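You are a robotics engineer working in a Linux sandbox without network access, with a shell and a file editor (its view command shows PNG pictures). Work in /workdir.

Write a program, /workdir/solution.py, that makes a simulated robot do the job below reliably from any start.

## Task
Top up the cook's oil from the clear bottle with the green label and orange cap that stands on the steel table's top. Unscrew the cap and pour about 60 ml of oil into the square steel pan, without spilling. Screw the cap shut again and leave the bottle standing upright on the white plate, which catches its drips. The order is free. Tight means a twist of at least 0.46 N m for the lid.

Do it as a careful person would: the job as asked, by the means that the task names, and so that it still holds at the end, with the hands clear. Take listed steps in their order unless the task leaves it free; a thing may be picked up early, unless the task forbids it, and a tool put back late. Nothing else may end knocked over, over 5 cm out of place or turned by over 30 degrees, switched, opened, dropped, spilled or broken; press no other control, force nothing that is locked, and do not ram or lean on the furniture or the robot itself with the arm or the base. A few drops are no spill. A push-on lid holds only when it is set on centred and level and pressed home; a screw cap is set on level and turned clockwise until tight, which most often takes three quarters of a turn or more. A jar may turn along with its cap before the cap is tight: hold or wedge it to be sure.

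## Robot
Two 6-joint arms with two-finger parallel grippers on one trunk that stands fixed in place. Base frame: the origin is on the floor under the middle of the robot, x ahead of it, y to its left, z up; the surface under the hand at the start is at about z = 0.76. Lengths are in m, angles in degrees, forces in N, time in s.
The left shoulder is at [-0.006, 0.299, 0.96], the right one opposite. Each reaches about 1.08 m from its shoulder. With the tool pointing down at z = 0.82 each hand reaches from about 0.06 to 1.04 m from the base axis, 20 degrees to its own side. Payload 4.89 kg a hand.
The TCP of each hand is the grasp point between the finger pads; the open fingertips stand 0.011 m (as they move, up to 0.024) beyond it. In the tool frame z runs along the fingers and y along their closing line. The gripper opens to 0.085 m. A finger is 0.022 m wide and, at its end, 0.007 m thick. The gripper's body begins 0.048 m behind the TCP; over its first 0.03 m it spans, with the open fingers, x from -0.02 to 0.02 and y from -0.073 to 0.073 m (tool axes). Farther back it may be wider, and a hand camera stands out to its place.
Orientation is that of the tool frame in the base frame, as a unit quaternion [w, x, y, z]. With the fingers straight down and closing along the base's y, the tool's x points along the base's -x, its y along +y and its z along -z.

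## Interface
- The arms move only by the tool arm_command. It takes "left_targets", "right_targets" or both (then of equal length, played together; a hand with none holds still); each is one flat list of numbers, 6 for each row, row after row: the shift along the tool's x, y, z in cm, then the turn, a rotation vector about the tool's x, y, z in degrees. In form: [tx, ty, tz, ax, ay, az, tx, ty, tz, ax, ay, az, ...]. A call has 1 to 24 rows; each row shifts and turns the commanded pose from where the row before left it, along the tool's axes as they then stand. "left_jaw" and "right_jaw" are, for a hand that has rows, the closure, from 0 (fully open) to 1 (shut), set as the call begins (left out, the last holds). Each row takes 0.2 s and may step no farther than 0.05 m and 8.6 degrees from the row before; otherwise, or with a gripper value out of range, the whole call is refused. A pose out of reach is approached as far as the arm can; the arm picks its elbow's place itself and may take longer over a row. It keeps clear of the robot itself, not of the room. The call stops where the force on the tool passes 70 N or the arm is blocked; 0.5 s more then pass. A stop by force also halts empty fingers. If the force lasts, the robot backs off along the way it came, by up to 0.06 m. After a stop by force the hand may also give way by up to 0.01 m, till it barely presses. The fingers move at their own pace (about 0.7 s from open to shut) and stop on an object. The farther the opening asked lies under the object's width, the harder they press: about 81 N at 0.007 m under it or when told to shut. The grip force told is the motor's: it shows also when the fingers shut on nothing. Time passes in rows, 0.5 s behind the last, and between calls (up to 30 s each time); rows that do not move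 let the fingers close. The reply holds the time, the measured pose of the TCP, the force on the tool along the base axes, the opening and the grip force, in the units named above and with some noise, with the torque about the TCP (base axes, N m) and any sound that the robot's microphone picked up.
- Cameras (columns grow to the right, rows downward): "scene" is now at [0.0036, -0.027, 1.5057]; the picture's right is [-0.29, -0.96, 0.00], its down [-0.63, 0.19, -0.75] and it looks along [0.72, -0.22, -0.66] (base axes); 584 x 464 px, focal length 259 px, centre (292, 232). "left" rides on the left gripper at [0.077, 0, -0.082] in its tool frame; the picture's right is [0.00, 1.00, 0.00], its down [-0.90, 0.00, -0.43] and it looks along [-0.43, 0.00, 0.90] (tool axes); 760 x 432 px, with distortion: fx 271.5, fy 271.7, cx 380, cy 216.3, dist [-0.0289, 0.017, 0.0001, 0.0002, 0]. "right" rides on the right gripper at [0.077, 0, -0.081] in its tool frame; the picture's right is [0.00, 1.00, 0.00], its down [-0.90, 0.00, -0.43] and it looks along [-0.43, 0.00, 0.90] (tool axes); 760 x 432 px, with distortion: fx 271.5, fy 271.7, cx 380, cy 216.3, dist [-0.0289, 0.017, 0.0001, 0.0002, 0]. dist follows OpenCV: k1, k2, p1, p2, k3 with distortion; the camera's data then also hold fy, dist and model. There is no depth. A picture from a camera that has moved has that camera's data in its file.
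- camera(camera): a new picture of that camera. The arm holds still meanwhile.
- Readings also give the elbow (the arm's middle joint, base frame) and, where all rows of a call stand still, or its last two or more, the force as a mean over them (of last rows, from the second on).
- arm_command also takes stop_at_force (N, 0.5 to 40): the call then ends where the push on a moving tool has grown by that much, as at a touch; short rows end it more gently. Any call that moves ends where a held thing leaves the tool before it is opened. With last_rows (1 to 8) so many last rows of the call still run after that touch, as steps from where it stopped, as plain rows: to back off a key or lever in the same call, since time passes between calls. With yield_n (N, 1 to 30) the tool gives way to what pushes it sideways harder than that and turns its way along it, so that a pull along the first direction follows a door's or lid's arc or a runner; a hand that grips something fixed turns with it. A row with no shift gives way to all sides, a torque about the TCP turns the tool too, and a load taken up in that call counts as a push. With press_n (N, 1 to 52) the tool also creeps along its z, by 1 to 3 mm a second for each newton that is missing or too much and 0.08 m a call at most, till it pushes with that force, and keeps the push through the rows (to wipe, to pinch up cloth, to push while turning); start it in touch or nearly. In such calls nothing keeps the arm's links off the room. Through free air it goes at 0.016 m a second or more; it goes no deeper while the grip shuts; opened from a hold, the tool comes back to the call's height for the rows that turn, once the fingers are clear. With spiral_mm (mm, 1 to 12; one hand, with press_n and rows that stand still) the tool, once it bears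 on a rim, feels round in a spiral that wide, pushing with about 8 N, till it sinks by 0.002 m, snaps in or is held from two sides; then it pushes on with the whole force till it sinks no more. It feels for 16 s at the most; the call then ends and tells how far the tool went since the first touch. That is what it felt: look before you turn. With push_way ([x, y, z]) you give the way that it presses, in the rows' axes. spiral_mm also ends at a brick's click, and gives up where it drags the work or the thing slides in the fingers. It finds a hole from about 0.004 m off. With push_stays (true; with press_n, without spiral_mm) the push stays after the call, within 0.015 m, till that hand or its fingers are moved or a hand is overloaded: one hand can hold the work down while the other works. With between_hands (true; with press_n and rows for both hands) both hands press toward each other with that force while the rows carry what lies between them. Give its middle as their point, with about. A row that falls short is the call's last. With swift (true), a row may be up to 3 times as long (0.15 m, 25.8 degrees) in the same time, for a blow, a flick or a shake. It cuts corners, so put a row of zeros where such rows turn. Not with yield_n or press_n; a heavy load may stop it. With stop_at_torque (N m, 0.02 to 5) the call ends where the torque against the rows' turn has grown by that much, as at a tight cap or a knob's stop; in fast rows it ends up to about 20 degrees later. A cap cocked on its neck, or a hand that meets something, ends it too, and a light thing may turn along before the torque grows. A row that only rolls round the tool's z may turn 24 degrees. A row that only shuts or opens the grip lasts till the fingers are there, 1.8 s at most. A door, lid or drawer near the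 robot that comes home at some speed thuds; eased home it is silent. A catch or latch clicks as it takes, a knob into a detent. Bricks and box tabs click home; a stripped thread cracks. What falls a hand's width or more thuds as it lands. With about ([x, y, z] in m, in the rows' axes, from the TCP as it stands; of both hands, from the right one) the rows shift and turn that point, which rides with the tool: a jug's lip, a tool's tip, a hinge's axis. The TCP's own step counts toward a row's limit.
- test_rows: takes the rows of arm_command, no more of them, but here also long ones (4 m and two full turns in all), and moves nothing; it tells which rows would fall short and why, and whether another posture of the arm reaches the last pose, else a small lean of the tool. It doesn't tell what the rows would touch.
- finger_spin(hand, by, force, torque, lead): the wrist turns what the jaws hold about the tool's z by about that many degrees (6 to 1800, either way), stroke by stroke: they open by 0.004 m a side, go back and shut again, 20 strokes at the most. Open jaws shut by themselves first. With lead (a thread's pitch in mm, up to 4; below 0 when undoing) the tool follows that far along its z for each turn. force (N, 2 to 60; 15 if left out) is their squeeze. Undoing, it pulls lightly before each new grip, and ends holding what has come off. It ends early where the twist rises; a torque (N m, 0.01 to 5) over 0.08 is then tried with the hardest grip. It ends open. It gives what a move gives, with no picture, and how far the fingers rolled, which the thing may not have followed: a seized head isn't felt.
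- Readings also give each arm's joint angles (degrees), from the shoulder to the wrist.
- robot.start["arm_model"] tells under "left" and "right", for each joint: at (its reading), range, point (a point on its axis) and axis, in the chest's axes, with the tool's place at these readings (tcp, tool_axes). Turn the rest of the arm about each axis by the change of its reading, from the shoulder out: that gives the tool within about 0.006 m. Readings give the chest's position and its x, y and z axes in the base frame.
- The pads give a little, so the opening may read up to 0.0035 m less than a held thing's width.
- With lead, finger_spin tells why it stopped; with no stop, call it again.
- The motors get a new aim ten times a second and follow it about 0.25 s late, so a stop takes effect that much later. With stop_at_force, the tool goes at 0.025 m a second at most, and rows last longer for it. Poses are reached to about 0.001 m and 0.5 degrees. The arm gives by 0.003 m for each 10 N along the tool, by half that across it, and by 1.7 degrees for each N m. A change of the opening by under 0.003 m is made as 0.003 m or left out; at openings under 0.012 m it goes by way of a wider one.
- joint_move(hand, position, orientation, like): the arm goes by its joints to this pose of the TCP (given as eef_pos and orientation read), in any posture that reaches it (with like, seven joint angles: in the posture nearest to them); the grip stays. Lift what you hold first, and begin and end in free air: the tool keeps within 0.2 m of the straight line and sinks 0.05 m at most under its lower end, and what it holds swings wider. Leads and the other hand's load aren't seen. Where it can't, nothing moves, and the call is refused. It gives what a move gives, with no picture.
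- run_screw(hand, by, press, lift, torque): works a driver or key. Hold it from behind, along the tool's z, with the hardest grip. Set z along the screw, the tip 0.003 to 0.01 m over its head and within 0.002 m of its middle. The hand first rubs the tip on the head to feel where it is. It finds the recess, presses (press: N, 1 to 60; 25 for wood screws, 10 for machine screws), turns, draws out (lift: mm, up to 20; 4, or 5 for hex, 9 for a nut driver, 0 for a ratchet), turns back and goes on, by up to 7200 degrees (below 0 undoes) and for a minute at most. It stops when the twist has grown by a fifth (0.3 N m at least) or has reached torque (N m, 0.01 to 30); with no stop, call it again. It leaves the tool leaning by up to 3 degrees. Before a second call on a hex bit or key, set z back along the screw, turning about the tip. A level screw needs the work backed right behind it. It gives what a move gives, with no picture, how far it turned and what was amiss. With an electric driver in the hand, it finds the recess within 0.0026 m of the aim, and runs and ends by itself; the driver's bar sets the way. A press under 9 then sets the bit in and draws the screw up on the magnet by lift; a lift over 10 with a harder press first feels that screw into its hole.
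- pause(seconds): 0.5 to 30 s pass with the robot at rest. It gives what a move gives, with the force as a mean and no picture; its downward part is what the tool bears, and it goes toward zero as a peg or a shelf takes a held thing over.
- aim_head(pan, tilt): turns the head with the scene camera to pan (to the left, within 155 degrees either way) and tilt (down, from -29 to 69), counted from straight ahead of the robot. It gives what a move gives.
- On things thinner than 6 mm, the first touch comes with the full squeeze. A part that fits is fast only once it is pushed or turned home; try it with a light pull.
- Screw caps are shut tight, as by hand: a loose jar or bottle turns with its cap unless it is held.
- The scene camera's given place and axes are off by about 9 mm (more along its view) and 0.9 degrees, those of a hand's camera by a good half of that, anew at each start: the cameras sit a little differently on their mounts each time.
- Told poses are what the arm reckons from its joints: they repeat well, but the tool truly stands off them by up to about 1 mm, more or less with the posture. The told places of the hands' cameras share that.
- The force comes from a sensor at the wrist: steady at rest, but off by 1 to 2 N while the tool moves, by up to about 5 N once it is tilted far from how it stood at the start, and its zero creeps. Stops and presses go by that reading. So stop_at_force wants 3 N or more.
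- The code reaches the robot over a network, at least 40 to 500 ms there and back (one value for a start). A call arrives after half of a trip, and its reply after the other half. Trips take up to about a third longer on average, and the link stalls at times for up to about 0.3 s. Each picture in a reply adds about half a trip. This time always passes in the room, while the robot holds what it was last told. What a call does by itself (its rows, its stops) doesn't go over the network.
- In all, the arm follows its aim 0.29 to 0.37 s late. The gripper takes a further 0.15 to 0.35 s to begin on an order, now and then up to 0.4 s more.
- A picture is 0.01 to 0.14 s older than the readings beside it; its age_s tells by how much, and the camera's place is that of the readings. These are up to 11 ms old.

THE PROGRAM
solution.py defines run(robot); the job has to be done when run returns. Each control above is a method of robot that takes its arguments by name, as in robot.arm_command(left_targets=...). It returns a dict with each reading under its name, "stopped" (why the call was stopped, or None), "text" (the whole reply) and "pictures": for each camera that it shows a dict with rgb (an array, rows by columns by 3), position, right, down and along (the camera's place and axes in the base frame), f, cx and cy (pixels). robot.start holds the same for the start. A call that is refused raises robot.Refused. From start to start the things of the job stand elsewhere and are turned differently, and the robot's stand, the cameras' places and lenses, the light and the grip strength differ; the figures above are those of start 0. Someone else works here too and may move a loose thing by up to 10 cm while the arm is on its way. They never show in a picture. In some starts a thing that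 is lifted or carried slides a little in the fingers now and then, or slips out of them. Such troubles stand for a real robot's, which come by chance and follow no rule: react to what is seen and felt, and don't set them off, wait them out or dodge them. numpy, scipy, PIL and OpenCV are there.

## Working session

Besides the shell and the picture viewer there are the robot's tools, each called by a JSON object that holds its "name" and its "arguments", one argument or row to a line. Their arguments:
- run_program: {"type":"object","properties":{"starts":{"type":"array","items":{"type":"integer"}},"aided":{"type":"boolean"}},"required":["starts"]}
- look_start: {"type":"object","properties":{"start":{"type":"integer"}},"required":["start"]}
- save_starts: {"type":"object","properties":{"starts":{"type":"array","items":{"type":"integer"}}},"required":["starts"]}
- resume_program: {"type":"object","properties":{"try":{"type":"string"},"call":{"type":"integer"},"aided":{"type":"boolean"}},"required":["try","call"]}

Start 0 reads:
t: 0.0
left_eef_pos: [0.3764, 0.0936, 1.2556]
left_orientation: [0.0, 0.0, 1.0, 0.0]
left_force: [0.0, 0.0, 0.0]
left_ft_torque: [0.0, 0.0, 0.0]
left_gripper_width: 0.0853
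left_grip_force: 0.0
left_joint angles: [28.7, -5.5, 0.0, 78.5, 73.0, 90.0, 28.7]
left_elbow: [0.0211, 0.4329, 1.383]
right_eef_pos: [0.474, -0.2994, 1.2152]
right_orientation: [0.0, 0.0, 1.0, 0.0]
right_force: [0.0, 0.0, 0.0]
right_ft_torque: [0.0, 0.0, 0.0]
right_gripper_width: 0.0853
right_grip_force: 0.1
right_joint angles: [-1.9, -10.0, 0.0, 88.5, 78.4, 90.0, -1.8]
right_elbow: [-0.014, -0.411, 1.3781]
chest position: [0.0001, -0.0001, 0.9602]
chest axes: [[1.0, 0.0, 0.0], [0.0, 1.0, 0.0], [0.0, 0.0, 1.0]]
head pan, tilt: [-16.7, 41.5]
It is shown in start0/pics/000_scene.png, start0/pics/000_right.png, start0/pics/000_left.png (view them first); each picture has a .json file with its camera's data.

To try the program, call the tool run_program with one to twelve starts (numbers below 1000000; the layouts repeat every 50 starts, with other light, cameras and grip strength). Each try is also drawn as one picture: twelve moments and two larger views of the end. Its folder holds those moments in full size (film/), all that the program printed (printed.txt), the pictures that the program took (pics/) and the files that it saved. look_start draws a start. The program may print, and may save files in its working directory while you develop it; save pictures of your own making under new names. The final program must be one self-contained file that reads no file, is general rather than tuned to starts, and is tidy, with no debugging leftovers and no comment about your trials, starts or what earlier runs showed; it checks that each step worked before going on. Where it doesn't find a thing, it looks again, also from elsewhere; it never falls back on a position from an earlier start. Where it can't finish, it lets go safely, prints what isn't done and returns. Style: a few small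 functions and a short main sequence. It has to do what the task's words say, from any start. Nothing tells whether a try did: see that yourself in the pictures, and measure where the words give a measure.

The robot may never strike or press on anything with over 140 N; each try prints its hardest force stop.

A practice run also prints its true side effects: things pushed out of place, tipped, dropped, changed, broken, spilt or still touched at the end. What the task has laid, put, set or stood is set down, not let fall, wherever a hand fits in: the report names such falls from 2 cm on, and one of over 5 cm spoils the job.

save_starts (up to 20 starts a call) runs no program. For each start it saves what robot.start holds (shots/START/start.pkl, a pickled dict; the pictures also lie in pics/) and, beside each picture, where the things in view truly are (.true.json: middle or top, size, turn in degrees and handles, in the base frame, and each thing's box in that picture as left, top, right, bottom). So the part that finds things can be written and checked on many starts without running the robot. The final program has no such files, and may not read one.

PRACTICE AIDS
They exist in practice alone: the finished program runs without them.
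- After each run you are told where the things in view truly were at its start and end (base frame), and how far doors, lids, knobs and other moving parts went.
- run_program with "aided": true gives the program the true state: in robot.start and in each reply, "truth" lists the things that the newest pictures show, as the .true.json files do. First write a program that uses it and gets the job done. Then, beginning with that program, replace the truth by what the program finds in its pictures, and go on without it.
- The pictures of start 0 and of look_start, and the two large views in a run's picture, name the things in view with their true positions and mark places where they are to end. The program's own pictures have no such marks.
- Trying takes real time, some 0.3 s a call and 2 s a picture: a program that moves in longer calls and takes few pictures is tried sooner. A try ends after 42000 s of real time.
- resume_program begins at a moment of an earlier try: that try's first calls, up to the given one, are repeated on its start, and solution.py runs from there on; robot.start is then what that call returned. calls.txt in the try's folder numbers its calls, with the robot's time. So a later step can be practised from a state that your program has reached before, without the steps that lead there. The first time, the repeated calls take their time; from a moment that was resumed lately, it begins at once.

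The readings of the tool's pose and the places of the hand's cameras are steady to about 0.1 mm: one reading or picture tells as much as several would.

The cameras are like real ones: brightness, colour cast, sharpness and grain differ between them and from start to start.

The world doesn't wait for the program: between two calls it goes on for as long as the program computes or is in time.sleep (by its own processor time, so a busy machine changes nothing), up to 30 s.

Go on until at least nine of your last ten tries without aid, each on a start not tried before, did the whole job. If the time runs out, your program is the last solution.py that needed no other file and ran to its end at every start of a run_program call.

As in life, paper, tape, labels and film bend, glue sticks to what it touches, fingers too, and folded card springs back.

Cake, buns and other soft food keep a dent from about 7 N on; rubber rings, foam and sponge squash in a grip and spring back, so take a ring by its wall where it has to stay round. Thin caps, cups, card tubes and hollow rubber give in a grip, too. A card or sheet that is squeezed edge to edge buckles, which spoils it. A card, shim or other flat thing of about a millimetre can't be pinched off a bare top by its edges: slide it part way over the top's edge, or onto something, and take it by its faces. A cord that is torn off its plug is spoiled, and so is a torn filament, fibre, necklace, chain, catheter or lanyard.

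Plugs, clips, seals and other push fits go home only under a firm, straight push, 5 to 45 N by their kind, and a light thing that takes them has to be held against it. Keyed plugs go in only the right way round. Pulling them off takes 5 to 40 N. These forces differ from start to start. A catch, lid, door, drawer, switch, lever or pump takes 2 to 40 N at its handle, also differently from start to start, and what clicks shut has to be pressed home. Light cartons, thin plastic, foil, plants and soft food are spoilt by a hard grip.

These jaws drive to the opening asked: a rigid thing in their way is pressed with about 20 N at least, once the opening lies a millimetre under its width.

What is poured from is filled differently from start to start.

```bash
cd /workdir; ls -laR . | head -50; cat start0/pics/*.json; nproc; python3 -c "import cv2, scipy, numpy; print(cv2.__version__, scipy.__version__, numpy.__version__)"
```

```text
.:
total 16
drwxr-xr-x  4 agent agent 4096 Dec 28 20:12 .
drwxr-xr-x 22 root  root  4096 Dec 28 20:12 ..
drwxr-xr-x  2 agent agent 4096 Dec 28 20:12 pics
drwxr-xr-x  3 agent agent 4096 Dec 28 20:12 start0

./pics:
total 8
drwxr-xr-x 2 agent agent 4096 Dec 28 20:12 .
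drwxr-xr-x 4 agent agent 4096 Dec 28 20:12 ..

./start0:
total 12
drwxr-xr-x 3 agent agent 4096 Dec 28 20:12 .
drwxr-xr-x 4 agent agent 4096 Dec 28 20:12 ..
drwxr-xr-x 2 agent agent 4096 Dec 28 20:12 pics

./start0/pics:
total 1264
drwxr-xr-x 2 agent agent   4096 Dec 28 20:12 .
drwxr-xr-x 3 agent agent   4096 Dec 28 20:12 ..
-rw-r--r-- 1 agent agent    272 Jan  1  1970 000_left.json
-rw-r--r-- 1 agent agent 407237 Jan  1  1970 000_left.png
-rw-r--r-- 1 agent agent    275 Jan  1  1970 000_right.json
-rw-r--r-- 1 agent agent 441411 Jan  1  1970 000_right.png
-rw-r--r-- 1 agent agent    197 Jan  1  1970 000_scene.json
-rw-r--r-- 1 agent agent 420011 Jan  1  1970 000_scene.png
{"position": [0.2998, 0.093, 1.3376], "right": [0.0013, 1.0, 0.0002], "down": [0.9029, -0.0013, 0.4297], "along": [0.4297, -0.0004, -0.9029], "f": 271.5, "cx": 380.0, "cy": 216.3, "fy": 271.7, "dist": [-0.0289, 0.017, 0.0001, 0.0002, 0], "model": "radial", "age_s": 0.041}{"position": [0.3966, -0.2983, 1.2964], "right": [0.0014, 1.0, -0.0001], "down": [0.9028, -0.0012, 0.4299], "along": [0.4299, -0.0007, -0.9028], "f": 271.5, "cx": 380.0, "cy": 216.3, "fy": 271.7, "dist": [-0.0289, 0.017, 0.0001, 0.0002, 0], "model": "radial", "age_s": 0.055}{"position": [0.0036, -0.027, 1.5057], "right": [-0.2881, -0.9576, 0.0], "down": [-0.6339, 0.1907, -0.7495], "along": [0.7177, -0.216, -0.662], "f": 258.9, "cx": 292.0, "cy": 232.0, "age_s": 0.034}2
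4.12.0 1.16.1 2.3.5
```

View /workdir/start0/pics/000_scene.png

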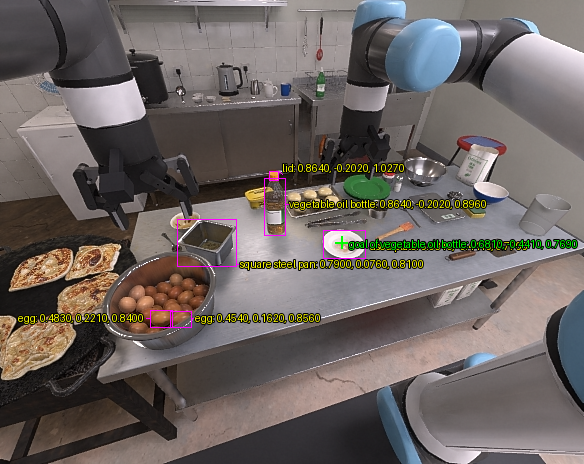

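View /workdir/start0/pics/000_right.png

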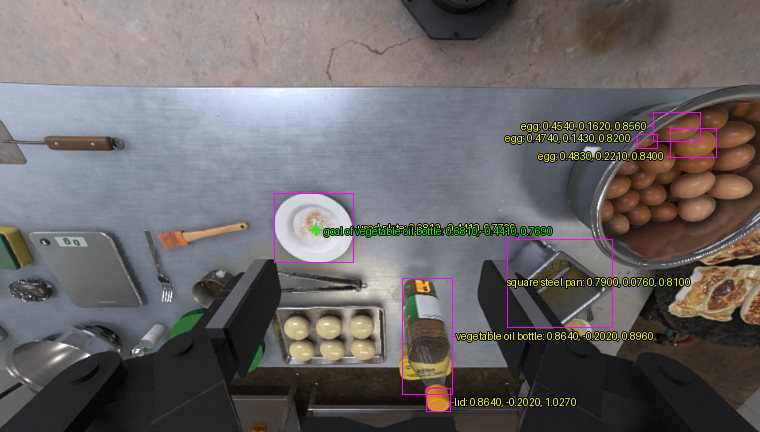

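View /workdir/start0/pics/000_left.png

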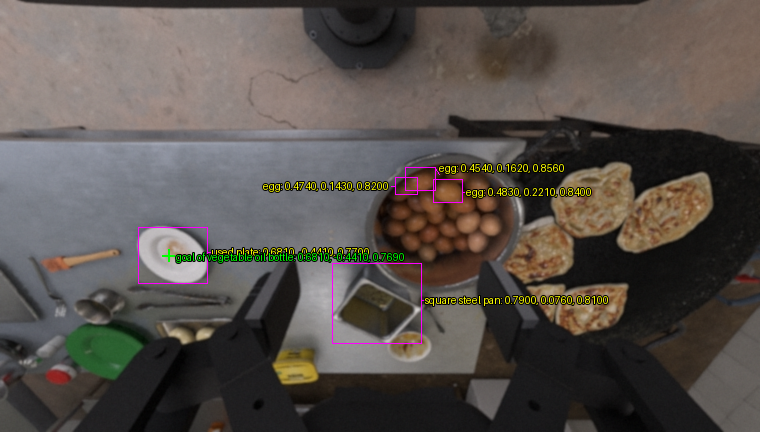

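{"name": "save_starts", "arguments": {
  "starts": [0,1,2,3,4,5,6,7,8,9,10,11,12,13,14,15,16,17,18,19]
}}

```text
shots/0: start.pkl, pics/000_scene.true.json, pics/000_right.true.json, pics/000_left.true.json
shots/1: start.pkl, pics/000_scene.true.json, pics/000_right.true.json, pics/000_left.true.json
shots/2: start.pkl, pics/000_scene.true.json, pics/000_right.true.json, pics/000_left.true.json
shots/3: start.pkl, pics/000_scene.true.json, pics/000_right.true.json, pics/000_left.true.json
shots/4: start.pkl, pics/000_scene.true.json, pics/000_right.true.json, pics/000_left.true.json
shots/5: start.pkl, pics/000_scene.true.json, pics/000_right.true.json, pics/000_left.true.json
shots/6: start.pkl, pics/000_scene.true.json, pics/000_right.true.json, pics/000_left.true.json
shots/7: start.pkl, pics/000_scene.true.json, pics/000_right.true.json, pics/000_left.true.json
shots/8: start.pkl, pics/000_scene.true.json, pics/000_right.true.json, pics/000_left.true.json
shots/9: start.pkl, pics/000_scene.true.json, pics/000_right.true.json, pics/000_left.true.json
shots/10: start.pkl, pics/000_scene.true.json, pics/000_right.true.json, pics/000_left.true.json
shots/11: start.pkl, pics/000_scene.true.json, pics/000_right.true.json, pics/000_left.true.json
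shots/12: start.pkl, pics/000_scene.true.json, pics/000_right.true.json, pics/000_left.true.json
shots/13: start.pkl, pics/000_scene.true.json, pics/000_right.true.json, pics/000_left.true.json
shots/14: start.pkl, pics/000_scene.true.json, pics/000_right.true.json, pics/000_left.true.json
shots/15: start.pkl, pics/000_scene.true.json, pics/000_right.true.json, pics/000_left.true.json
shots/16: start.pkl, pics/000_scene.true.json, pics/000_right.true.json, pics/000_left.true.json
shots/17: start.pkl, pics/000_scene.true.json, pics/000_right.true.json, pics/000_left.true.json
shots/18: start.pkl, pics/000_scene.true.json, pics/000_right.true.json, pics/000_left.true.json
shots/19: start.pkl, pics/000_scene.true.json, pics/000_right.true.json, pics/000_left.true.json
```

```bash
cd /workdir; ls -la shots/0 shots/0/pics; cat shots/0/pics/000_scene.true.json; echo; python3 -c "
import pickle
d=pickle.load(open('shots/0/start.pkl','rb'))
for k,v in d.items():
    if k=='pictures':
        for c,p in v.items(): print(c,{a:(b if a!='rgb' else b.shape) for a,b in p.items()})
    else: print(k,repr(v))
"
```

```text
shots/0:
total 2736
drwxr-xr-x  3 agent agent    4096 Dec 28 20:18 .
drwxr-xr-x 22 agent agent    4096 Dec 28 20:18 ..
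drwxr-xr-x  2 agent agent    4096 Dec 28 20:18 pics
-rw-r--r--  1 agent agent 2787785 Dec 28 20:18 start.pkl

shots/0/pics:
total 1292
drwxr-xr-x 2 agent agent   4096 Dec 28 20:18 .
drwxr-xr-x 3 agent agent   4096 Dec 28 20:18 ..
-rw-r--r-- 1 agent agent    272 Jan  1  1970 000_left.json
-rw-r--r-- 1 agent agent 418977 Jan  1  1970 000_left.png
-rw-r--r-- 1 agent agent   1147 Jan  1  1970 000_left.true.json
-rw-r--r-- 1 agent agent    275 Jan  1  1970 000_right.json
-rw-r--r-- 1 agent agent 448480 Jan  1  1970 000_right.png
-rw-r--r-- 1 agent agent   1205 Jan  1  1970 000_right.true.json
-rw-r--r-- 1 agent agent    197 Jan  1  1970 000_scene.json
-rw-r--r-- 1 agent agent 416976 Jan  1  1970 000_scene.png
-rw-r--r-- 1 agent agent   1176 Jan  1  1970 000_scene.true.json
{"time_s": 0.0, "things": [{"name": "vegetable oil bottle", "centre": [0.864, -0.202, 0.896], "size": [0.08, 0.08, 0.273], "yaw": -8.0, "tilt": 0, "foot_top_z": [0.76, 1.033], "box": [264, 178, 285, 235]}, {"name": "square steel pan", "centre": [0.79, 0.076, 0.81], "size": [0.169, 0.153, 0.1], "yaw": -124.0, "tilt": 0, "foot_top_z": [0.76, 0.86], "box": [177, 219, 236, 266]}, {"name": "used plate", "centre": [0.681, -0.441, 0.77], "size": [0.17, 0.167, 0.02], "yaw": -95.0, "tilt": 0, "foot_top_z": [0.76, 0.78], "box": [323, 230, 365, 258]}, {"name": "egg", "centre": [0.454, 0.162, 0.856], "size": [0.044, 0.044, 0.056], "yaw": 1.0, "tilt": 81, "foot_top_z": [0.822, 0.889], "box": [170, 311, 191, 327]}, {"name": "lid", "centre": [0.864, -0.202, 1.027], "size": [0.037, 0.037, 0.018], "yaw": -8.0, "tilt": 0, "foot_top_z": [1.018, 1.036], "box": [269, 171, 278, 180]}, {"name": "egg", "centre": [0.483, 0.221, 0.84], "size": [0.045, 0.045, 0.059], "yaw": -20.0, "tilt": 90, "foot_top_z": [0.816, 0.864], "box": [150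, 310, 172, 327]}, {"name": "egg", "centre": [0.474, 0.143, 0.82], "size": [0.044, 0.044, 0.056], "yaw": -7.0, "tilt": 67, "foot_top_z": [0.783, 0.857]}]}
stopped None
text 't: 0.0\nleft_eef_pos: [0.3764, 0.0936, 1.2556]\nleft_orientation: [0.0, 0.0, 1.0, 0.0]\nleft_force: [0.0, 0.0, 0.0]\nleft_ft_torque: [0.0, 0.0, 0.0]\nleft_gripper_width: 0.0853\nleft_grip_force: 0.0\nleft_joint angles: [28.7, -5.5, 0.0, 78.5, 73.0, 90.0, 28.7]\nleft_elbow: [0.0211, 0.4329, 1.383]\nright_eef_pos: [0.474, -0.2994, 1.2152]\nright_orientation: [0.0, 0.0, 1.0, 0.0]\nright_force: [0.0, 0.0, 0.0]\nright_ft_torque: [0.0, 0.0, 0.0]\nright_gripper_width: 0.0853\nright_grip_force: 0.1\nright_joint angles: [-1.9, -10.0, 0.0, 88.5, 78.4, 90.0, -1.8]\nright_elbow: [-0.014, -0.411, 1.3781]\nchest position: [0.0001, -0.0001, 0.9602]\nchest axes: [[1.0, 0.0, 0.0], [0.0, 1.0, 0.0], [0.0, 0.0, 1.0]]\nhead pan, tilt: [-16.7, 41.5]'
t 0.0
left_eef_pos [0.3764, 0.0936, 1.2556]
left_orientation [0.0, 0.0, 1.0, 0.0]
left_force [0.0, 0.0, 0.0]
left_ft_torque [0.0, 0.0, 0.0]
left_gripper_width 0.0853
left_grip_force 0.0
left_joint angles [28.7, -5.5, 0.0, 78.5, 73.0, 90.0, 28.7]
left_elbow [0.0211, 0.4329, 1.383]
right_eef_pos [0.474, -0.2994, 1.2152]
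right_orientation [0.0, 0.0, 1.0, 0.0]
right_force [0.0, 0.0, 0.0]
right_ft_torque [0.0, 0.0, 0.0]
right_gripper_width 0.0853
right_grip_force 0.1
right_joint angles [-1.9, -10.0, 0.0, 88.5, 78.4, 90.0, -1.8]
right_elbow [-0.014, -0.411, 1.3781]
chest position [0.0001, -0.0001, 0.9602]
chest axes [[1.0, 0.0, 0.0], [0.0, 1.0, 0.0], [0.0, 0.0, 1.0]]
head pan, tilt [-16.7, 41.5]
scene {'position': array([ 0.0036, -0.027 ,  1.5057]), 'right': array([-0.2881, -0.9576,  0.    ]), 'down': array([-0.6339,  0.1907, -0.7495]), 'along': array([ 0.7177, -0.216 , -0.662 ]), 'f': 258.9, 'cx': 292.0, 'cy': 232.0, 'age_s': 0.034, 'rgb': (464, 584, 3)}
right {'position': array([ 0.3966, -0.2983,  1.2964]), 'right': array([ 1.4e-03,  1.0e+00, -1.0e-04]), 'down': array([ 0.9028, -0.0012,  0.4299]), 'along': array([ 4.299e-01, -7.000e-04, -9.028e-01]), 'f': 271.5, 'cx': 380.0, 'cy': 216.3, 'fy': 271.7, 'dist': array([-0.0289,  0.017 ,  0.0001,  0.0002,  0.    ]), 'model': 'radial', 'age_s': 0.055, 'rgb': (432, 760, 3)}
left {'position': array([0.2998, 0.093 , 1.3376]), 'right': array([1.3e-03, 1.0e+00, 2.0e-04]), 'down': array([ 0.9029, -0.0013,  0.4297]), 'along': array([ 4.297e-01, -4.000e-04, -9.029e-01]), 'f': 271.5, 'cx': 380.0, 'cy': 216.3, 'fy': 271.7, 'dist': array([-0.0289,  0.017 ,  0.0001,  0.0002,  0.    ]), 'model': 'radial', 'age_s': 0.041, 'rgb': (432, 760, 3)}
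arm_model {'left': {'at': [28.75, -5.45, 0.0, 78.46, 73.02, 89.99, 28.74], 'range': [[-170.0, 170.0], [-95.0, 112.0], [0.0, 0.0], [2.0, 164.0], [-66.0, 273.0], [-170.0, 170.0], [-175.0, 175.0]], 'point': [[0.06, 0.42, 0.0], [-0.0064, 0.299, 0.0], [-0.0064, 0.299, 0.0], [0.0212, 0.4333, 0.4231], [0.3499, 0.253, 0.5376], [0.2888, 0.1416, 0.5376], [0.3765, 0.0935, 0.4377]], 'axis': [[0.0, 0.0, -1.0], [0.481, 0.8767, 0.0], [0.0, 0.0, 0.0], [0.481, 0.8767, 0.0], [-0.481, -0.8767, 0.0], [0.8767, -0.481, 0.0002], [-0.0001, 0.0002, 1.0]], 'slides': [False, False, False, False, False, False, False], 'tcp': [0.3765, 0.0935, 0.2956], 'tool_axes': [[-1.0, 0.0001, -0.0001], [0.0001, 1.0, -0.0002], [0.0001, -0.0002, -1.0]]}, 'right': {'at': [-1.86, -10.05, 0.0, 88.46, 78.42, 90.01, -1.84], 'range': [[-170.0, 170.0], [-95.0, 112.0], [0.0, 0.0], [2.0, 164.0], [-66.0, 273.0], [-170.0, 170.0], [-175.0, 175.0]], 'point': [[0.06, -0.42, 0.0], [0.0645, -0.2821, 0.0], [0.0645, -0.2821, 0.0], [-0.0139, -0.4106, 0.4185], [0.3699, -0.423, 0.4972], [0.3741, -0.2961, 0.4972], [0.474, -0.2994, 0.3972]], 'axis': [[0.0, 0.0, 1.0], [0.0324, 0.9995, 0.0], [0.0, 0.0, 0.0], [0.0324, 0.9995, 0.0], [-0.0324, -0.9995, 0.0], [-0.9995, 0.0324, -0.0001], [0.0001, -0.0001, -1.0]], 'slides': [False, False, False, False, False, False, False], 'tcp': [0.474, -0.2994, 0.2552], 'tool_axes': [[-1.0, 0.0002, -0.0001], [0.0002, 1.0, -0.0001], [0.0001, -0.0001, -1.0]]}}
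```

{"name": "save_starts", "arguments": {
  "starts": [20,21,22,23,24,25,26,27,28,29]
}}

```text
shots/20: start.pkl, pics/000_scene.true.json, pics/000_right.true.json, pics/000_left.true.json
shots/21: start.pkl, pics/000_scene.true.json, pics/000_right.true.json, pics/000_left.true.json
shots/22: start.pkl, pics/000_scene.true.json, pics/000_right.true.json, pics/000_left.true.json
shots/23: start.pkl, pics/000_scene.true.json, pics/000_right.true.json, pics/000_left.true.json
shots/24: start.pkl, pics/000_scene.true.json, pics/000_right.true.json, pics/000_left.true.json
shots/25: start.pkl, pics/000_scene.true.json, pics/000_right.true.json, pics/000_left.true.json
shots/26: start.pkl, pics/000_scene.true.json, pics/000_right.true.json, pics/000_left.true.json
shots/27: start.pkl, pics/000_scene.true.json, pics/000_right.true.json, pics/000_left.true.json
shots/28: start.pkl, pics/000_scene.true.json, pics/000_right.true.json, pics/000_left.true.json
shots/29: start.pkl, pics/000_scene.true.json, pics/000_right.true.json, pics/000_left.true.json
```

```bash
cd /workdir; cat > tab.py <<'E'
import json,glob,pickle,os
for s in sorted(int(x) for x in os.listdir('shots')):
    T={}
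    for c in ['scene','left','right']:
        for t in json.load(open(f'shots/{s}/pics/000_{c}.true.json'))['things']:
            T.setdefault(t['name'],t)
    d=pickle.load(open(f'shots/{s}/start.pkl','rb'))
    g=lambda n:(T[n]['centre'],T[n]['size'],T[n]['yaw']) if n in T else None
    print(s,'B',g('vegetable oil bottle'),'P',g('square steel pan'),'PL',g('used plate'), 'lid',g('lid'), [n for n in T if n not in('vegetable oil bottle','square steel pan','used plate','lid')])
    print('    ',d['left_eef_pos'],d['right_eef_pos'],d['head pan, tilt'],d['chest position'],d['pictures']['scene']['f'],d['pictures']['left']['f'],d['pictures']['scene']['position'])
E
python3 tab.py
```

```text
0 B ([0.864, -0.202, 0.896], [0.08, 0.08, 0.273], -8.0) P ([0.79, 0.076, 0.81], [0.169, 0.153, 0.1], -124.0) PL ([0.681, -0.441, 0.77], [0.17, 0.167, 0.02], -95.0) lid ([0.864, -0.202, 1.027], [0.037, 0.037, 0.018], -8.0) ['egg']
     [0.3764, 0.0936, 1.2556] [0.474, -0.2994, 1.2152] [-16.7, 41.5] [0.0001, -0.0001, 0.9602] 258.9 271.5 [ 0.0036 -0.027   1.5057]
1 B ([1.011, -0.016, 0.896], [0.08, 0.08, 0.273], 178.0) P ([0.84, 0.126, 0.81], [0.169, 0.153, 0.1], -124.0) PL ([0.764, -0.177, 0.77], [0.17, 0.167, 0.02], -10.0) lid None ['egg', 'steel basin']
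     [0.5102, 0.2328, 1.2288] [0.4418, -0.1726, 1.2462] [-0.4, 36.7] [0.0001, -0.0001, 0.9601] 298.6 271.5 [ 1.1300e-02 -6.0000e-04  1.5136e+00]
2 B ([0.972, -0.115, 0.896], [0.08, 0.08, 0.273], -33.0) P ([0.84, 0.126, 0.81], [0.169, 0.153, 0.1], -124.0) PL ([0.716, -0.302, 0.77], [0.17, 0.167, 0.02], -121.0) lid None ['egg', 'steel basin']
     [0.5393, 0.1526, 1.1665] [0.4671, -0.3097, 1.2202] [-1.9, 40.7] [-0.0002, -0.0002, 0.9601] 259.4 271.5 [ 0.0082 -0.0032  1.507 ]
3 B ([0.92, 0.09, 0.896], [0.08, 0.08, 0.273], -29.0) P ([0.69, 0.176, 0.81], [0.169, 0.153, 0.1], -124.0) PL ([0.589, -0.17, 0.77], [0.17, 0.167, 0.02], -97.0) lid None ['egg']
     [0.4143, 0.231, 1.2603] [0.5387, -0.156, 1.1759] [11.4, 45.4] [0.0001, 0.0001, 0.9599] 268.2 271.5 [0.0022 0.0177 1.4994]
4 B ([0.909, 0.106, 0.896], [0.08, 0.08, 0.273], 9.0) P ([0.69, 0.176, 0.81], [0.169, 0.153, 0.1], -124.0) PL ([0.586, -0.161, 0.77], [0.17, 0.167, 0.02], -84.0) lid None ['egg']
     [0.4388, 0.1794, 1.2515] [0.3731, -0.1073, 1.2525] [2.0, 41.7] [0.0001, 0.0, 0.9601] 224.7 271.5 [0.0074 0.0032 1.5053]
5 B ([0.456, -0.199, 0.896], [0.08, 0.08, 0.273], -32.0) P ([0.71, -0.276, 0.81], [0.169, 0.153, 0.1], 56.0) PL ([0.831, 0.243, 0.77], [0.17, 0.167, 0.02], 19.0) lid ([0.456, -0.199, 1.027], [0.037, 0.037, 0.018], -32.0) ['small white bowl', 'eggshell chip']
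     [0.3758, 0.0934, 1.2537] [0.4655, -0.3119, 1.1979] [-4.6, 44.8] [0.0001, 0.0, 0.96] 226.6 271.5 [ 0.0042 -0.0072  1.5003]
6 B ([0.98, -0.066, 0.896], [0.08, 0.08, 0.273], -115.0) P ([0.84, 0.126, 0.81], [0.169, 0.153, 0.1], -124.0) PL ([0.717, -0.235, 0.77], [0.17, 0.167, 0.02], 23.0) lid None ['egg', 'steel basin']
     [0.5386, 0.1551, 1.177] [0.515, -0.2212, 1.1989] [4.8, 43.7] [0.0002, -0.0001, 0.96] 273.2 271.5 [0.0052 0.0077 1.502 ]
7 B ([0.961, -0.144, 0.896], [0.08, 0.08, 0.273], -138.0) P ([0.84, 0.076, 0.81], [0.169, 0.153, 0.1], -124.0) PL ([0.742, -0.278, 0.77], [0.17, 0.167, 0.02], -112.0) lid None ['egg', 'steel basin']
     [0.4576, 0.1246, 1.1882] [0.4271, -0.2058, 1.2505] [0.2, 42.2] [-0.0, 0.0001, 0.96] 257.4 271.5 [6.9000e-03 4.0000e-04 1.5044e+00]
8 B ([0.267, -0.137, 0.896], [0.08, 0.08, 0.273], 91.0) P ([0.56, -0.226, 0.81], [0.169, 0.153, 0.1], 56.0) PL ([0.645, 0.185, 0.77], [0.17, 0.167, 0.02], -84.0) lid ([0.267, -0.137, 1.027], [0.037, 0.037, 0.018], 91.0) ['small white bowl']
     [0.3797, 0.0791, 1.2658] [0.4438, -0.3424, 1.2212] [-5.1, 64.6] [0.0001, -0.0001, 0.9601] 244.3 271.5 [-0.0196 -0.0059  1.4729]
9 B ([0.885, 0.082, 0.896], [0.08, 0.08, 0.273], 66.0) P ([0.69, 0.176, 0.81], [0.169, 0.153, 0.1], -124.0) PL ([0.581, -0.198, 0.77], [0.17, 0.167, 0.02], -15.0) lid None ['egg', 'steel basin']
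     [0.4972, 0.2591, 1.1932] [0.3659, -0.13, 1.2621] [2.1, 48.6] [0.0004, 0.0, 0.96] 233.1 271.5 [7.0000e-04 3.1000e-03 1.4944e+00]
10 B ([1.014, -0.178, 0.896], [0.08, 0.08, 0.273], -28.0) P ([0.89, 0.076, 0.81], [0.169, 0.153, 0.1], -124.0) PL ([0.778, -0.332, 0.77], [0.17, 0.167, 0.02], 63.0) lid None ['egg', 'steel basin']
     [0.4652, 0.0924, 1.1649] [0.4936, -0.2663, 1.2396] [-0.3, 32.1] [0.0002, 0.0001, 0.96] 297.4 271.5 [ 1.4300e-02 -5.0000e-04  1.5215e+00]
11 B ([0.896, -0.135, 0.896], [0.08, 0.08, 0.273], -109.0) P ([0.79, 0.126, 0.81], [0.169, 0.153, 0.1], -124.0) PL ([0.695, -0.322, 0.77], [0.17, 0.167, 0.02], 174.0) lid None ['egg', 'steel basin']
     [0.4592, 0.1188, 1.2184] [0.4801, -0.2897, 1.2476] [-5.8, 43.4] [0.0001, 0.0001, 0.9601] 273.0 271.5 [ 0.0054 -0.0093  1.5026]
12 B ([0.861, 0.139, 0.896], [0.08, 0.08, 0.273], 175.0) P ([0.64, 0.226, 0.81], [0.169, 0.153, 0.1], -124.0) PL ([0.519, -0.255, 0.77], [0.17, 0.167, 0.02], -89.0) lid None ['egg']
     [0.408, 0.2416, 1.2649] [0.3775, -0.0896, 1.224] [-5.8, 42.3] [0.0002, 0.0, 0.96] 234.3 271.5 [ 0.0064 -0.0095  1.5043]
13 B ([0.855, 0.166, 0.896], [0.08, 0.08, 0.273], -99.0) P ([0.59, 0.276, 0.81], [0.169, 0.153, 0.1], -124.0) PL ([0.466, -0.259, 0.77], [0.17, 0.167, 0.02], 159.0) lid ([0.855, 0.166, 1.027], [0.037, 0.037, 0.018], -99.0) ['egg', 'steel basin', 'fried dough scrap']
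     [0.5306, 0.3783, 1.1921] [0.4652, -0.0914, 1.1953] [-4.2, 42.9] [0.0002, 0.0001, 0.9599] 252.3 271.5 [ 0.006  -0.0068  1.5034]
14 B ([0.969, 0.053, 0.896], [0.08, 0.08, 0.273], 150.0) P ([0.74, 0.126, 0.81], [0.169, 0.153, 0.1], -124.0) PL ([0.684, -0.171, 0.77], [0.17, 0.167, 0.02], -90.0) lid None ['egg', 'steel basin']
     [0.511, 0.2311, 1.2085] [0.5149, -0.2214, 1.2167] [-5.5, 43.6] [-0.0001, -0.0, 0.96] 279.9 271.5 [ 0.0053 -0.0088  1.5023]
15 B ([0.868, -0.062, 0.896], [0.08, 0.08, 0.273], 21.0) P ([0.79, 0.176, 0.81], [0.169, 0.153, 0.1], -124.0) PL ([0.68, -0.116, 0.77], [0.17, 0.167, 0.02], 33.0) lid None ['egg', 'steel basin']
     [0.5326, 0.1738, 1.18] [0.4315, -0.1965, 1.2657] [-0.3, 43.8] [0.0001, -0.0, 0.96] 240.5 271.5 [ 5.5000e-03 -5.0000e-04  1.5018e+00]
16 B ([0.868, 0.146, 0.896], [0.08, 0.08, 0.273], 116.0) P ([0.64, 0.226, 0.81], [0.169, 0.153, 0.1], -124.0) PL ([0.532, -0.224, 0.77], [0.17, 0.167, 0.02], -163.0) lid None ['egg']
     [0.472, 0.303, 1.2577] [0.3601, -0.1445, 1.2692] [-4.8, 48.1] [-0.0001, 0.0, 0.96] 243.4 271.5 [ 9.0000e-04 -7.4000e-03  1.4952e+00]
17 B ([0.973, -0.094, 0.896], [0.08, 0.08, 0.273], -90.0) P ([0.89, 0.176, 0.81], [0.169, 0.153, 0.1], -124.0) PL ([0.771, -0.168, 0.77], [0.17, 0.167, 0.02], -34.0) lid None ['egg']
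     [0.4298, 0.2002, 1.2431] [0.4379, -0.1806, 1.2608] [-3.3, 43.1] [-0.0001, 0.0001, 0.9601] 261.8 271.5 [ 0.006  -0.0053  1.5031]
18 B ([0.345, -0.088, 0.896], [0.08, 0.08, 0.273], 139.0) P ([0.61, -0.176, 0.81], [0.169, 0.153, 0.1], 56.0) PL ([0.73, 0.162, 0.77], [0.17, 0.167, 0.02], 179.0) lid ([0.345, -0.088, 1.027], [0.037, 0.037, 0.018], 139.0) []
     [0.4469, 0.1594, 1.2294] [0.4077, -0.2423, 1.2729] [-4.2, 58.5] [-0.0001, -0.0001, 0.9599] 257.9 271.5 [-0.0112 -0.0054  1.4803]
19 B ([0.998, -0.173, 0.896], [0.08, 0.08, 0.273], 98.0) P ([0.89, 0.076, 0.81], [0.169, 0.153, 0.1], -124.0) PL ([0.799, -0.283, 0.77], [0.17, 0.167, 0.02], -106.0) lid None ['egg']
     [0.4583, 0.1217, 1.2142] [0.4854, -0.2802, 1.2386] [-9.9, 40.3] [-0.0002, 0.0001, 0.9602] 280.3 271.5 [ 0.0071 -0.0163  1.5076]
20 B ([0.921, -0.042, 0.896], [0.08, 0.08, 0.273], 12.0) P ([0.84, 0.176, 0.81], [0.169, 0.153, 0.1], -124.0) PL ([0.733, -0.181, 0.77], [0.17, 0.167, 0.02], 26.0) lid None ['egg', 'steel basin']
     [0.5148, 0.2222, 1.1936] [0.5095, -0.2339, 1.1942] [-1.6, 41.5] [0.0, -0.0003, 0.96] 242.1 271.5 [ 0.0075 -0.0026  1.5056]
21 B ([0.945, -0.116, 0.896], [0.08, 0.08, 0.273], 123.0) P ([0.79, 0.076, 0.81], [0.169, 0.153, 0.1], -124.0) PL ([0.661, -0.243, 0.77], [0.17, 0.167, 0.02], 48.0) lid None ['egg', 'steel basin']
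     [0.4623, 0.107, 1.1815] [0.5044, -0.2428, 1.2185] [-12.7, 32.4] [-0.0001, 0.0, 0.9599] 234.8 271.5 [ 0.0117 -0.022   1.521 ]
22 B ([0.942, -0.181, 0.896], [0.08, 0.08, 0.273], 5.0) P ([0.84, 0.076, 0.81], [0.169, 0.153, 0.1], -124.0) PL ([0.722, -0.27, 0.77], [0.17, 0.167, 0.02], -150.0) lid None ['egg']
     [0.3777, 0.089, 1.2333] [0.4835, -0.2836, 1.1877] [-11.6, 44.2] [-0.0001, -0.0, 0.9601] 290.1 271.5 [ 0.0032 -0.0183  1.5012]
23 B ([1.014, -0.022, 0.896], [0.08, 0.08, 0.273], -52.0) P ([0.79, 0.076, 0.81], [0.169, 0.153, 0.1], -124.0) PL ([0.663, -0.388, 0.77], [0.17, 0.167, 0.02], -72.0) lid None ['egg', 'steel basin']
     [0.4505, 0.1492, 1.1978] [0.4702, -0.3036, 1.2567] [-15.5, 36.1] [-0.0, -0.0001, 0.96] 219.4 271.5 [ 0.0082 -0.0262  1.5146]
24 B ([0.945, -0.193, 0.896], [0.08, 0.08, 0.273], 64.0) P ([0.79, 0.076, 0.81], [0.169, 0.153, 0.1], -124.0) PL ([0.688, -0.353, 0.77], [0.17, 0.167, 0.02], 24.0) lid None ['egg', 'steel basin']
     [0.4558, 0.1308, 1.1989] [0.4638, -0.315, 1.2563] [-4.9, 43.7] [0.0, -0.0, 0.9602] 271.6 271.5 [ 0.0052 -0.0078  1.502 ]
25 B ([1.014, -0.09, 0.896], [0.08, 0.08, 0.273], 35.0) P ([0.89, 0.126, 0.81], [0.169, 0.153, 0.1], -124.0) PL ([0.778, -0.316, 0.77], [0.17, 0.167, 0.02], 112.0) lid None []
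     [0.3702, 0.117, 1.2605] [0.4208, -0.2186, 1.2559] [2.8, 41.5] [-0.0, -0.0, 0.9601] 219.3 271.5 [0.0074 0.0045 1.5056]
26 B ([0.953, -0.03, 0.896], [0.08, 0.08, 0.273], 111.0) P ([0.79, 0.176, 0.81], [0.169, 0.153, 0.1], -124.0) PL ([0.694, -0.195, 0.77], [0.17, 0.167, 0.02], -79.0) lid None ['egg']
     [0.433, 0.1919, 1.257] [0.4932, -0.2661, 1.1863] [3.8, 45.4] [-0.0001, 0.0003, 0.9599] 220.0 271.5 [0.0038 0.006  1.4994]
27 B ([0.962, -0.067, 0.896], [0.08, 0.08, 0.273], -69.0) P ([0.84, 0.176, 0.81], [0.169, 0.153, 0.1], -124.0) PL ([0.712, -0.296, 0.77], [0.17, 0.167, 0.02], 169.0) lid None []
     [0.3617, 0.1412, 1.2706] [0.5203, -0.2977, 1.167] [-5.4, 33.5] [0.0, -0.0001, 0.96] 285.1 271.5 [ 0.0131 -0.0094  1.5191]
28 B ([0.965, -0.12, 0.896], [0.08, 0.08, 0.273], 99.0) P ([0.84, 0.076, 0.81], [0.169, 0.153, 0.1], -124.0) PL ([0.729, -0.34, 0.77], [0.17, 0.167, 0.02], 88.0) lid None ['egg', 'steel basin']
     [0.4547, 0.1349, 1.1863] [0.4631, -0.3142, 1.2376] [-14.5, 29.9] [0.0002, -0.0, 0.96] 281.5 271.5 [ 0.0124 -0.0254  1.5254]
29 B ([0.786, -0.174, 0.896], [0.08, 0.08, 0.273], -179.0) P ([0.89, 0.076, 0.81], [0.169, 0.153, 0.1], -124.0) PL ([0.786, -0.362, 0.77], [0.17, 0.167, 0.02], -162.0) lid ([0.786, -0.174, 1.027], [0.037, 0.037, 0.018], -179.0) ['egg']
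     [0.3853, 0.0471, 1.2281] [0.4577, -0.3238, 1.1662] [-13.7, 37.6] [0.0, 0.0, 0.9601] 264.4 271.5 [ 0.0079 -0.0229  1.5122]
```

```bash
cd /workdir; mkdir -p v; cat > mont.py <<'E'
import sys,cv2,numpy as np
def mont(files,out,cols=3,scale=1.0):
    ims=[cv2.imread(f) if isinstance(f,str) else f for f in files]
    ims=[cv2.resize(i,None,fx=scale,fy=scale,interpolation=cv2.INTER_AREA if scale<1 else cv2.INTER_CUBIC) for i in ims]
    h=max(i.shape[0] for i in ims);w=max(i.shape[1] for i in ims)
    rows=(len(ims)+cols-1)//cols
    M=np.zeros((rows*h,cols*w,3),np.uint8)
    for k,i in enumerate(ims):
        M[k//cols*h:k//cols*h+i.shape[0],k%cols*w:k%cols*w+i.shape[1]]=i
    cv2.imwrite(out,M)
if __name__=='__main__':
    mont(sys.argv[4:],sys.argv[1],int(sys.argv[2]),float(sys.argv[3]))
E
python3 mont.py v/a.png 3 1 shots/{1,3,5,8,13,18}/pics/000_scene.png; python3 mont.py v/b.png 2 1 shots/{5,8,18}/pics/000_{right,left}.png
```

```text
(no output)
```

View /workdir/v/a.png

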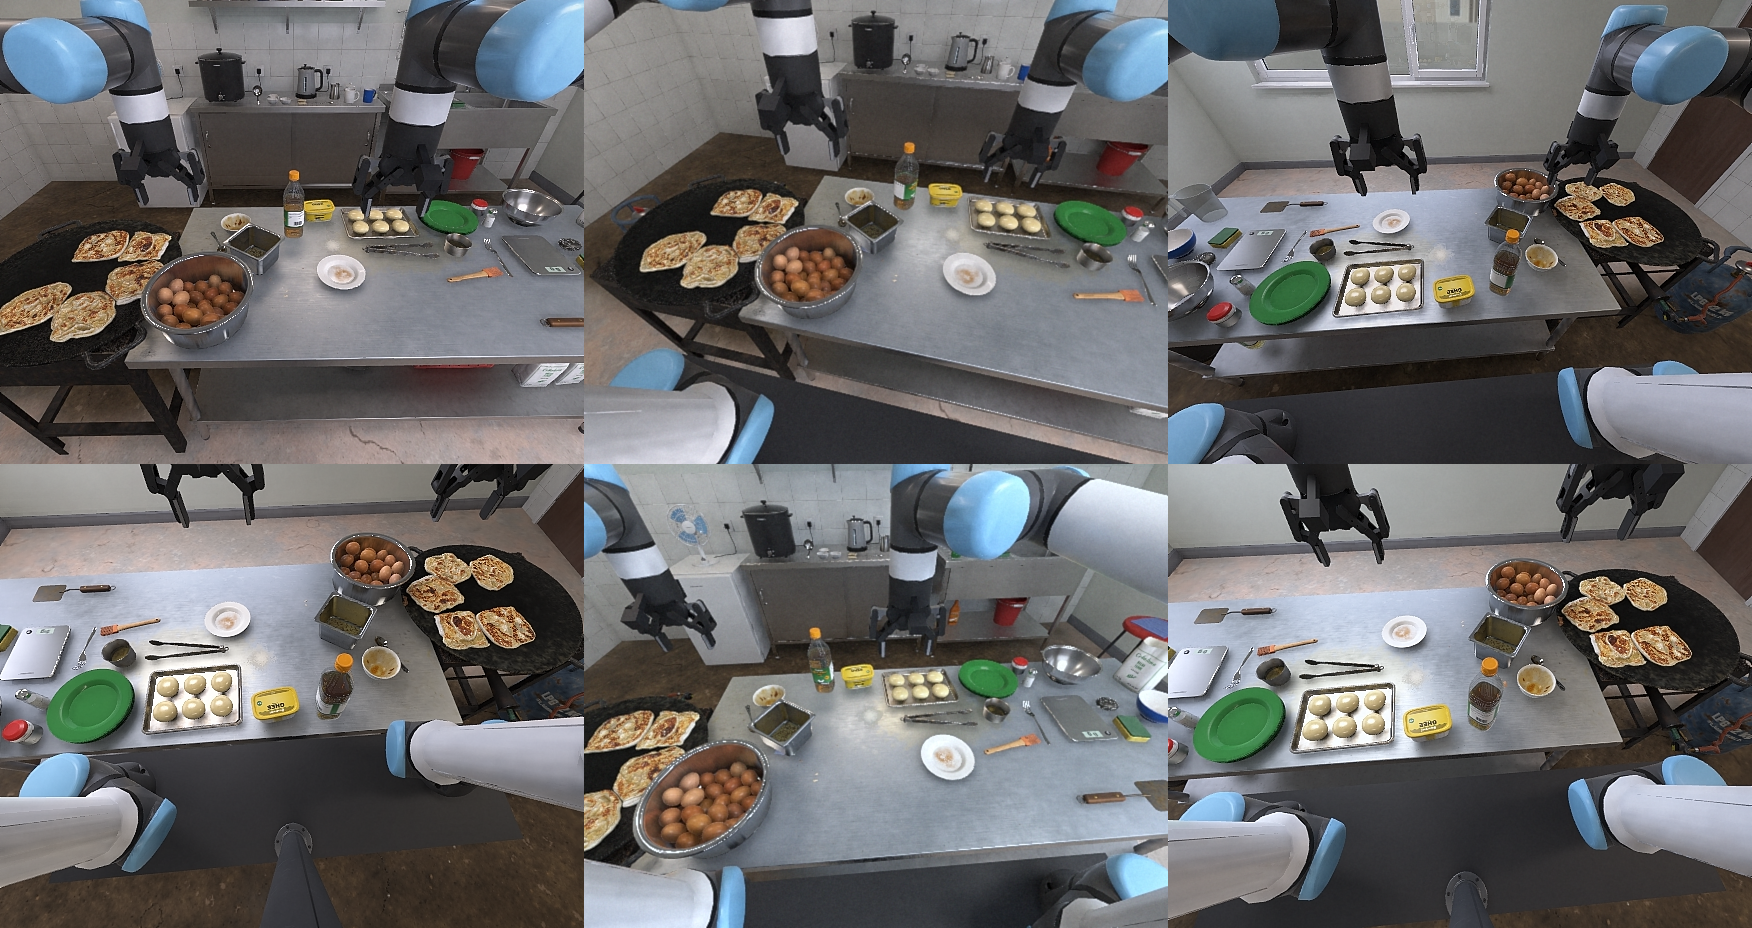

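View /workdir/v/b.png

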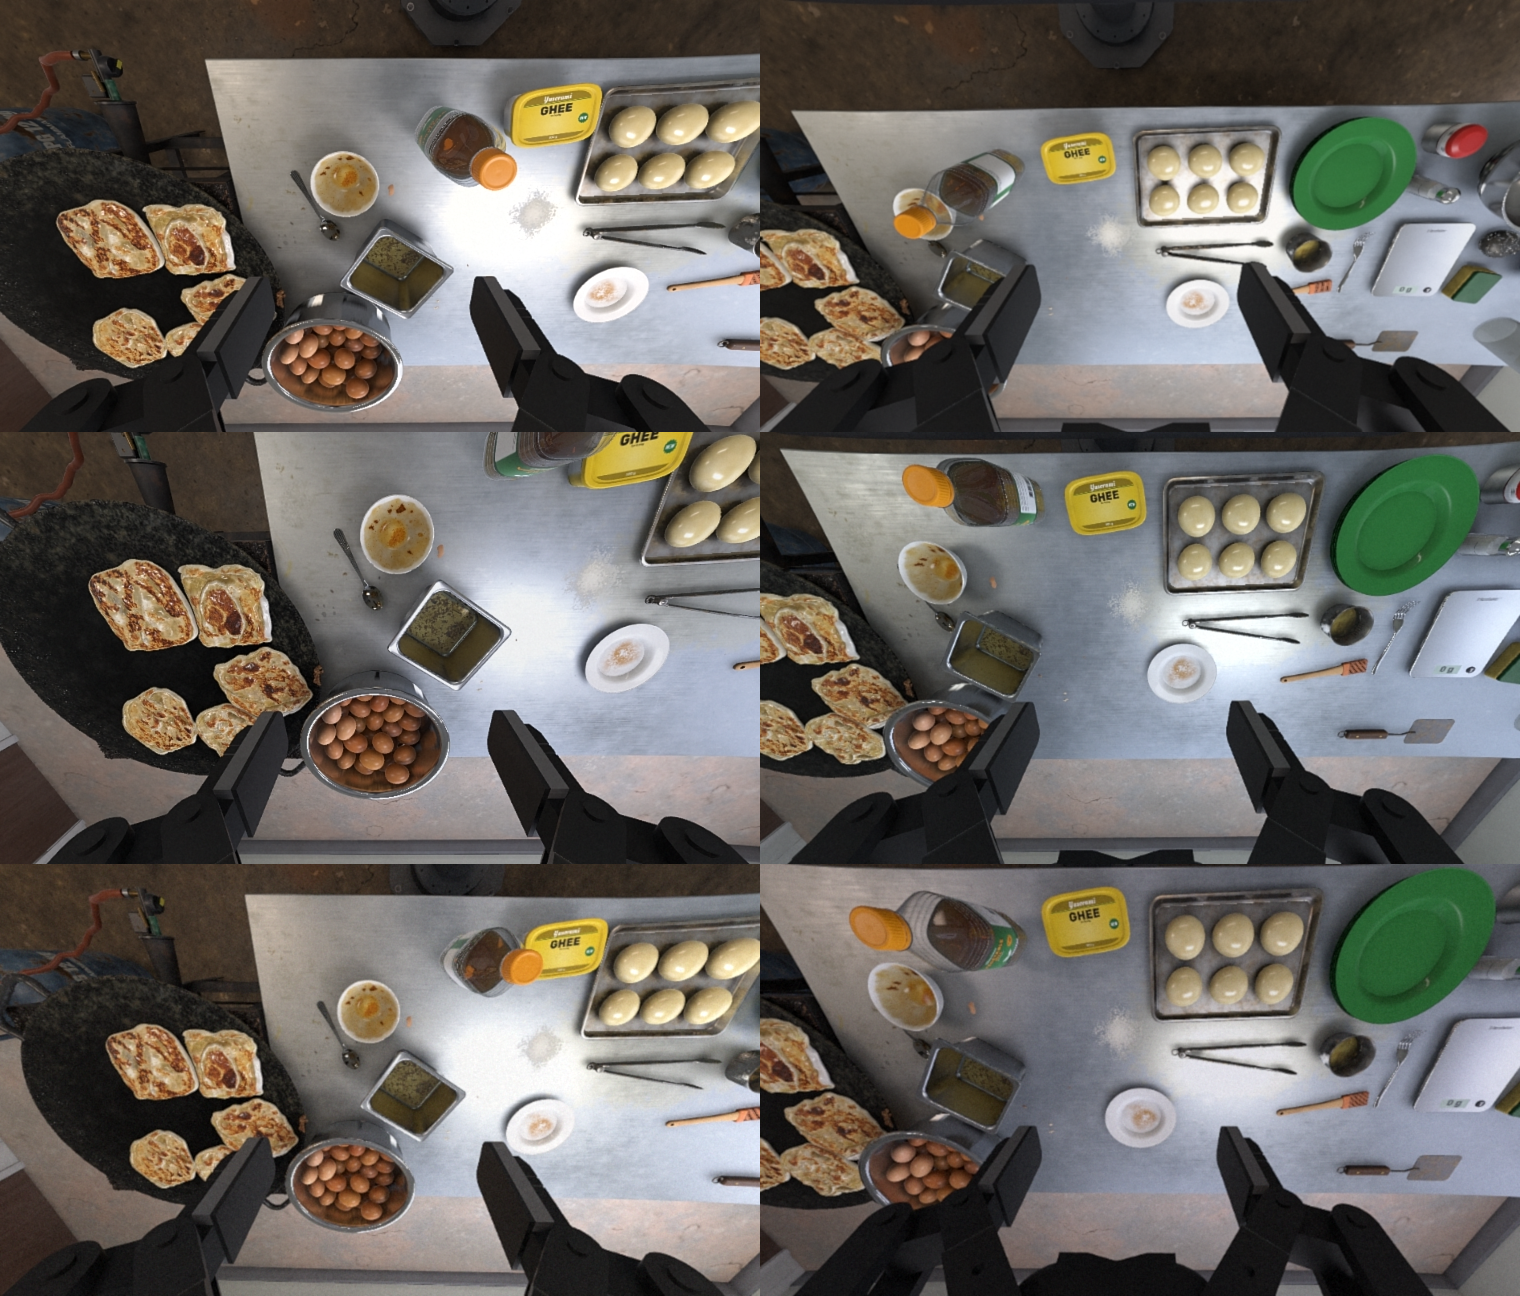

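```bash
cd /workdir; cat > crop.py <<'E'
import json,cv2,numpy as np
from mont import mont
L=[]
for s in [0,1,3,5,8,13,18,29,10,12,15,21]:
    im=cv2.imread(f'shots/{s}/pics/000_scene.png')
    for t in json.load(open(f'shots/{s}/pics/000_scene.true.json'))['things']:
        if t['name'].startswith('veg') and 'box' in t:
            l,tp,r,b=t['box']; cx=(l+r)//2; cy=(tp+b)//2
            L.append(cv2.resize(im[cy-50:cy+45,cx-28:cx+28],None,fx=5,fy=5,interpolation=cv2.INTER_CUBIC))
mont(L,'v/a.png',6)
E
python3 crop.py
```

```text
(no output)
```

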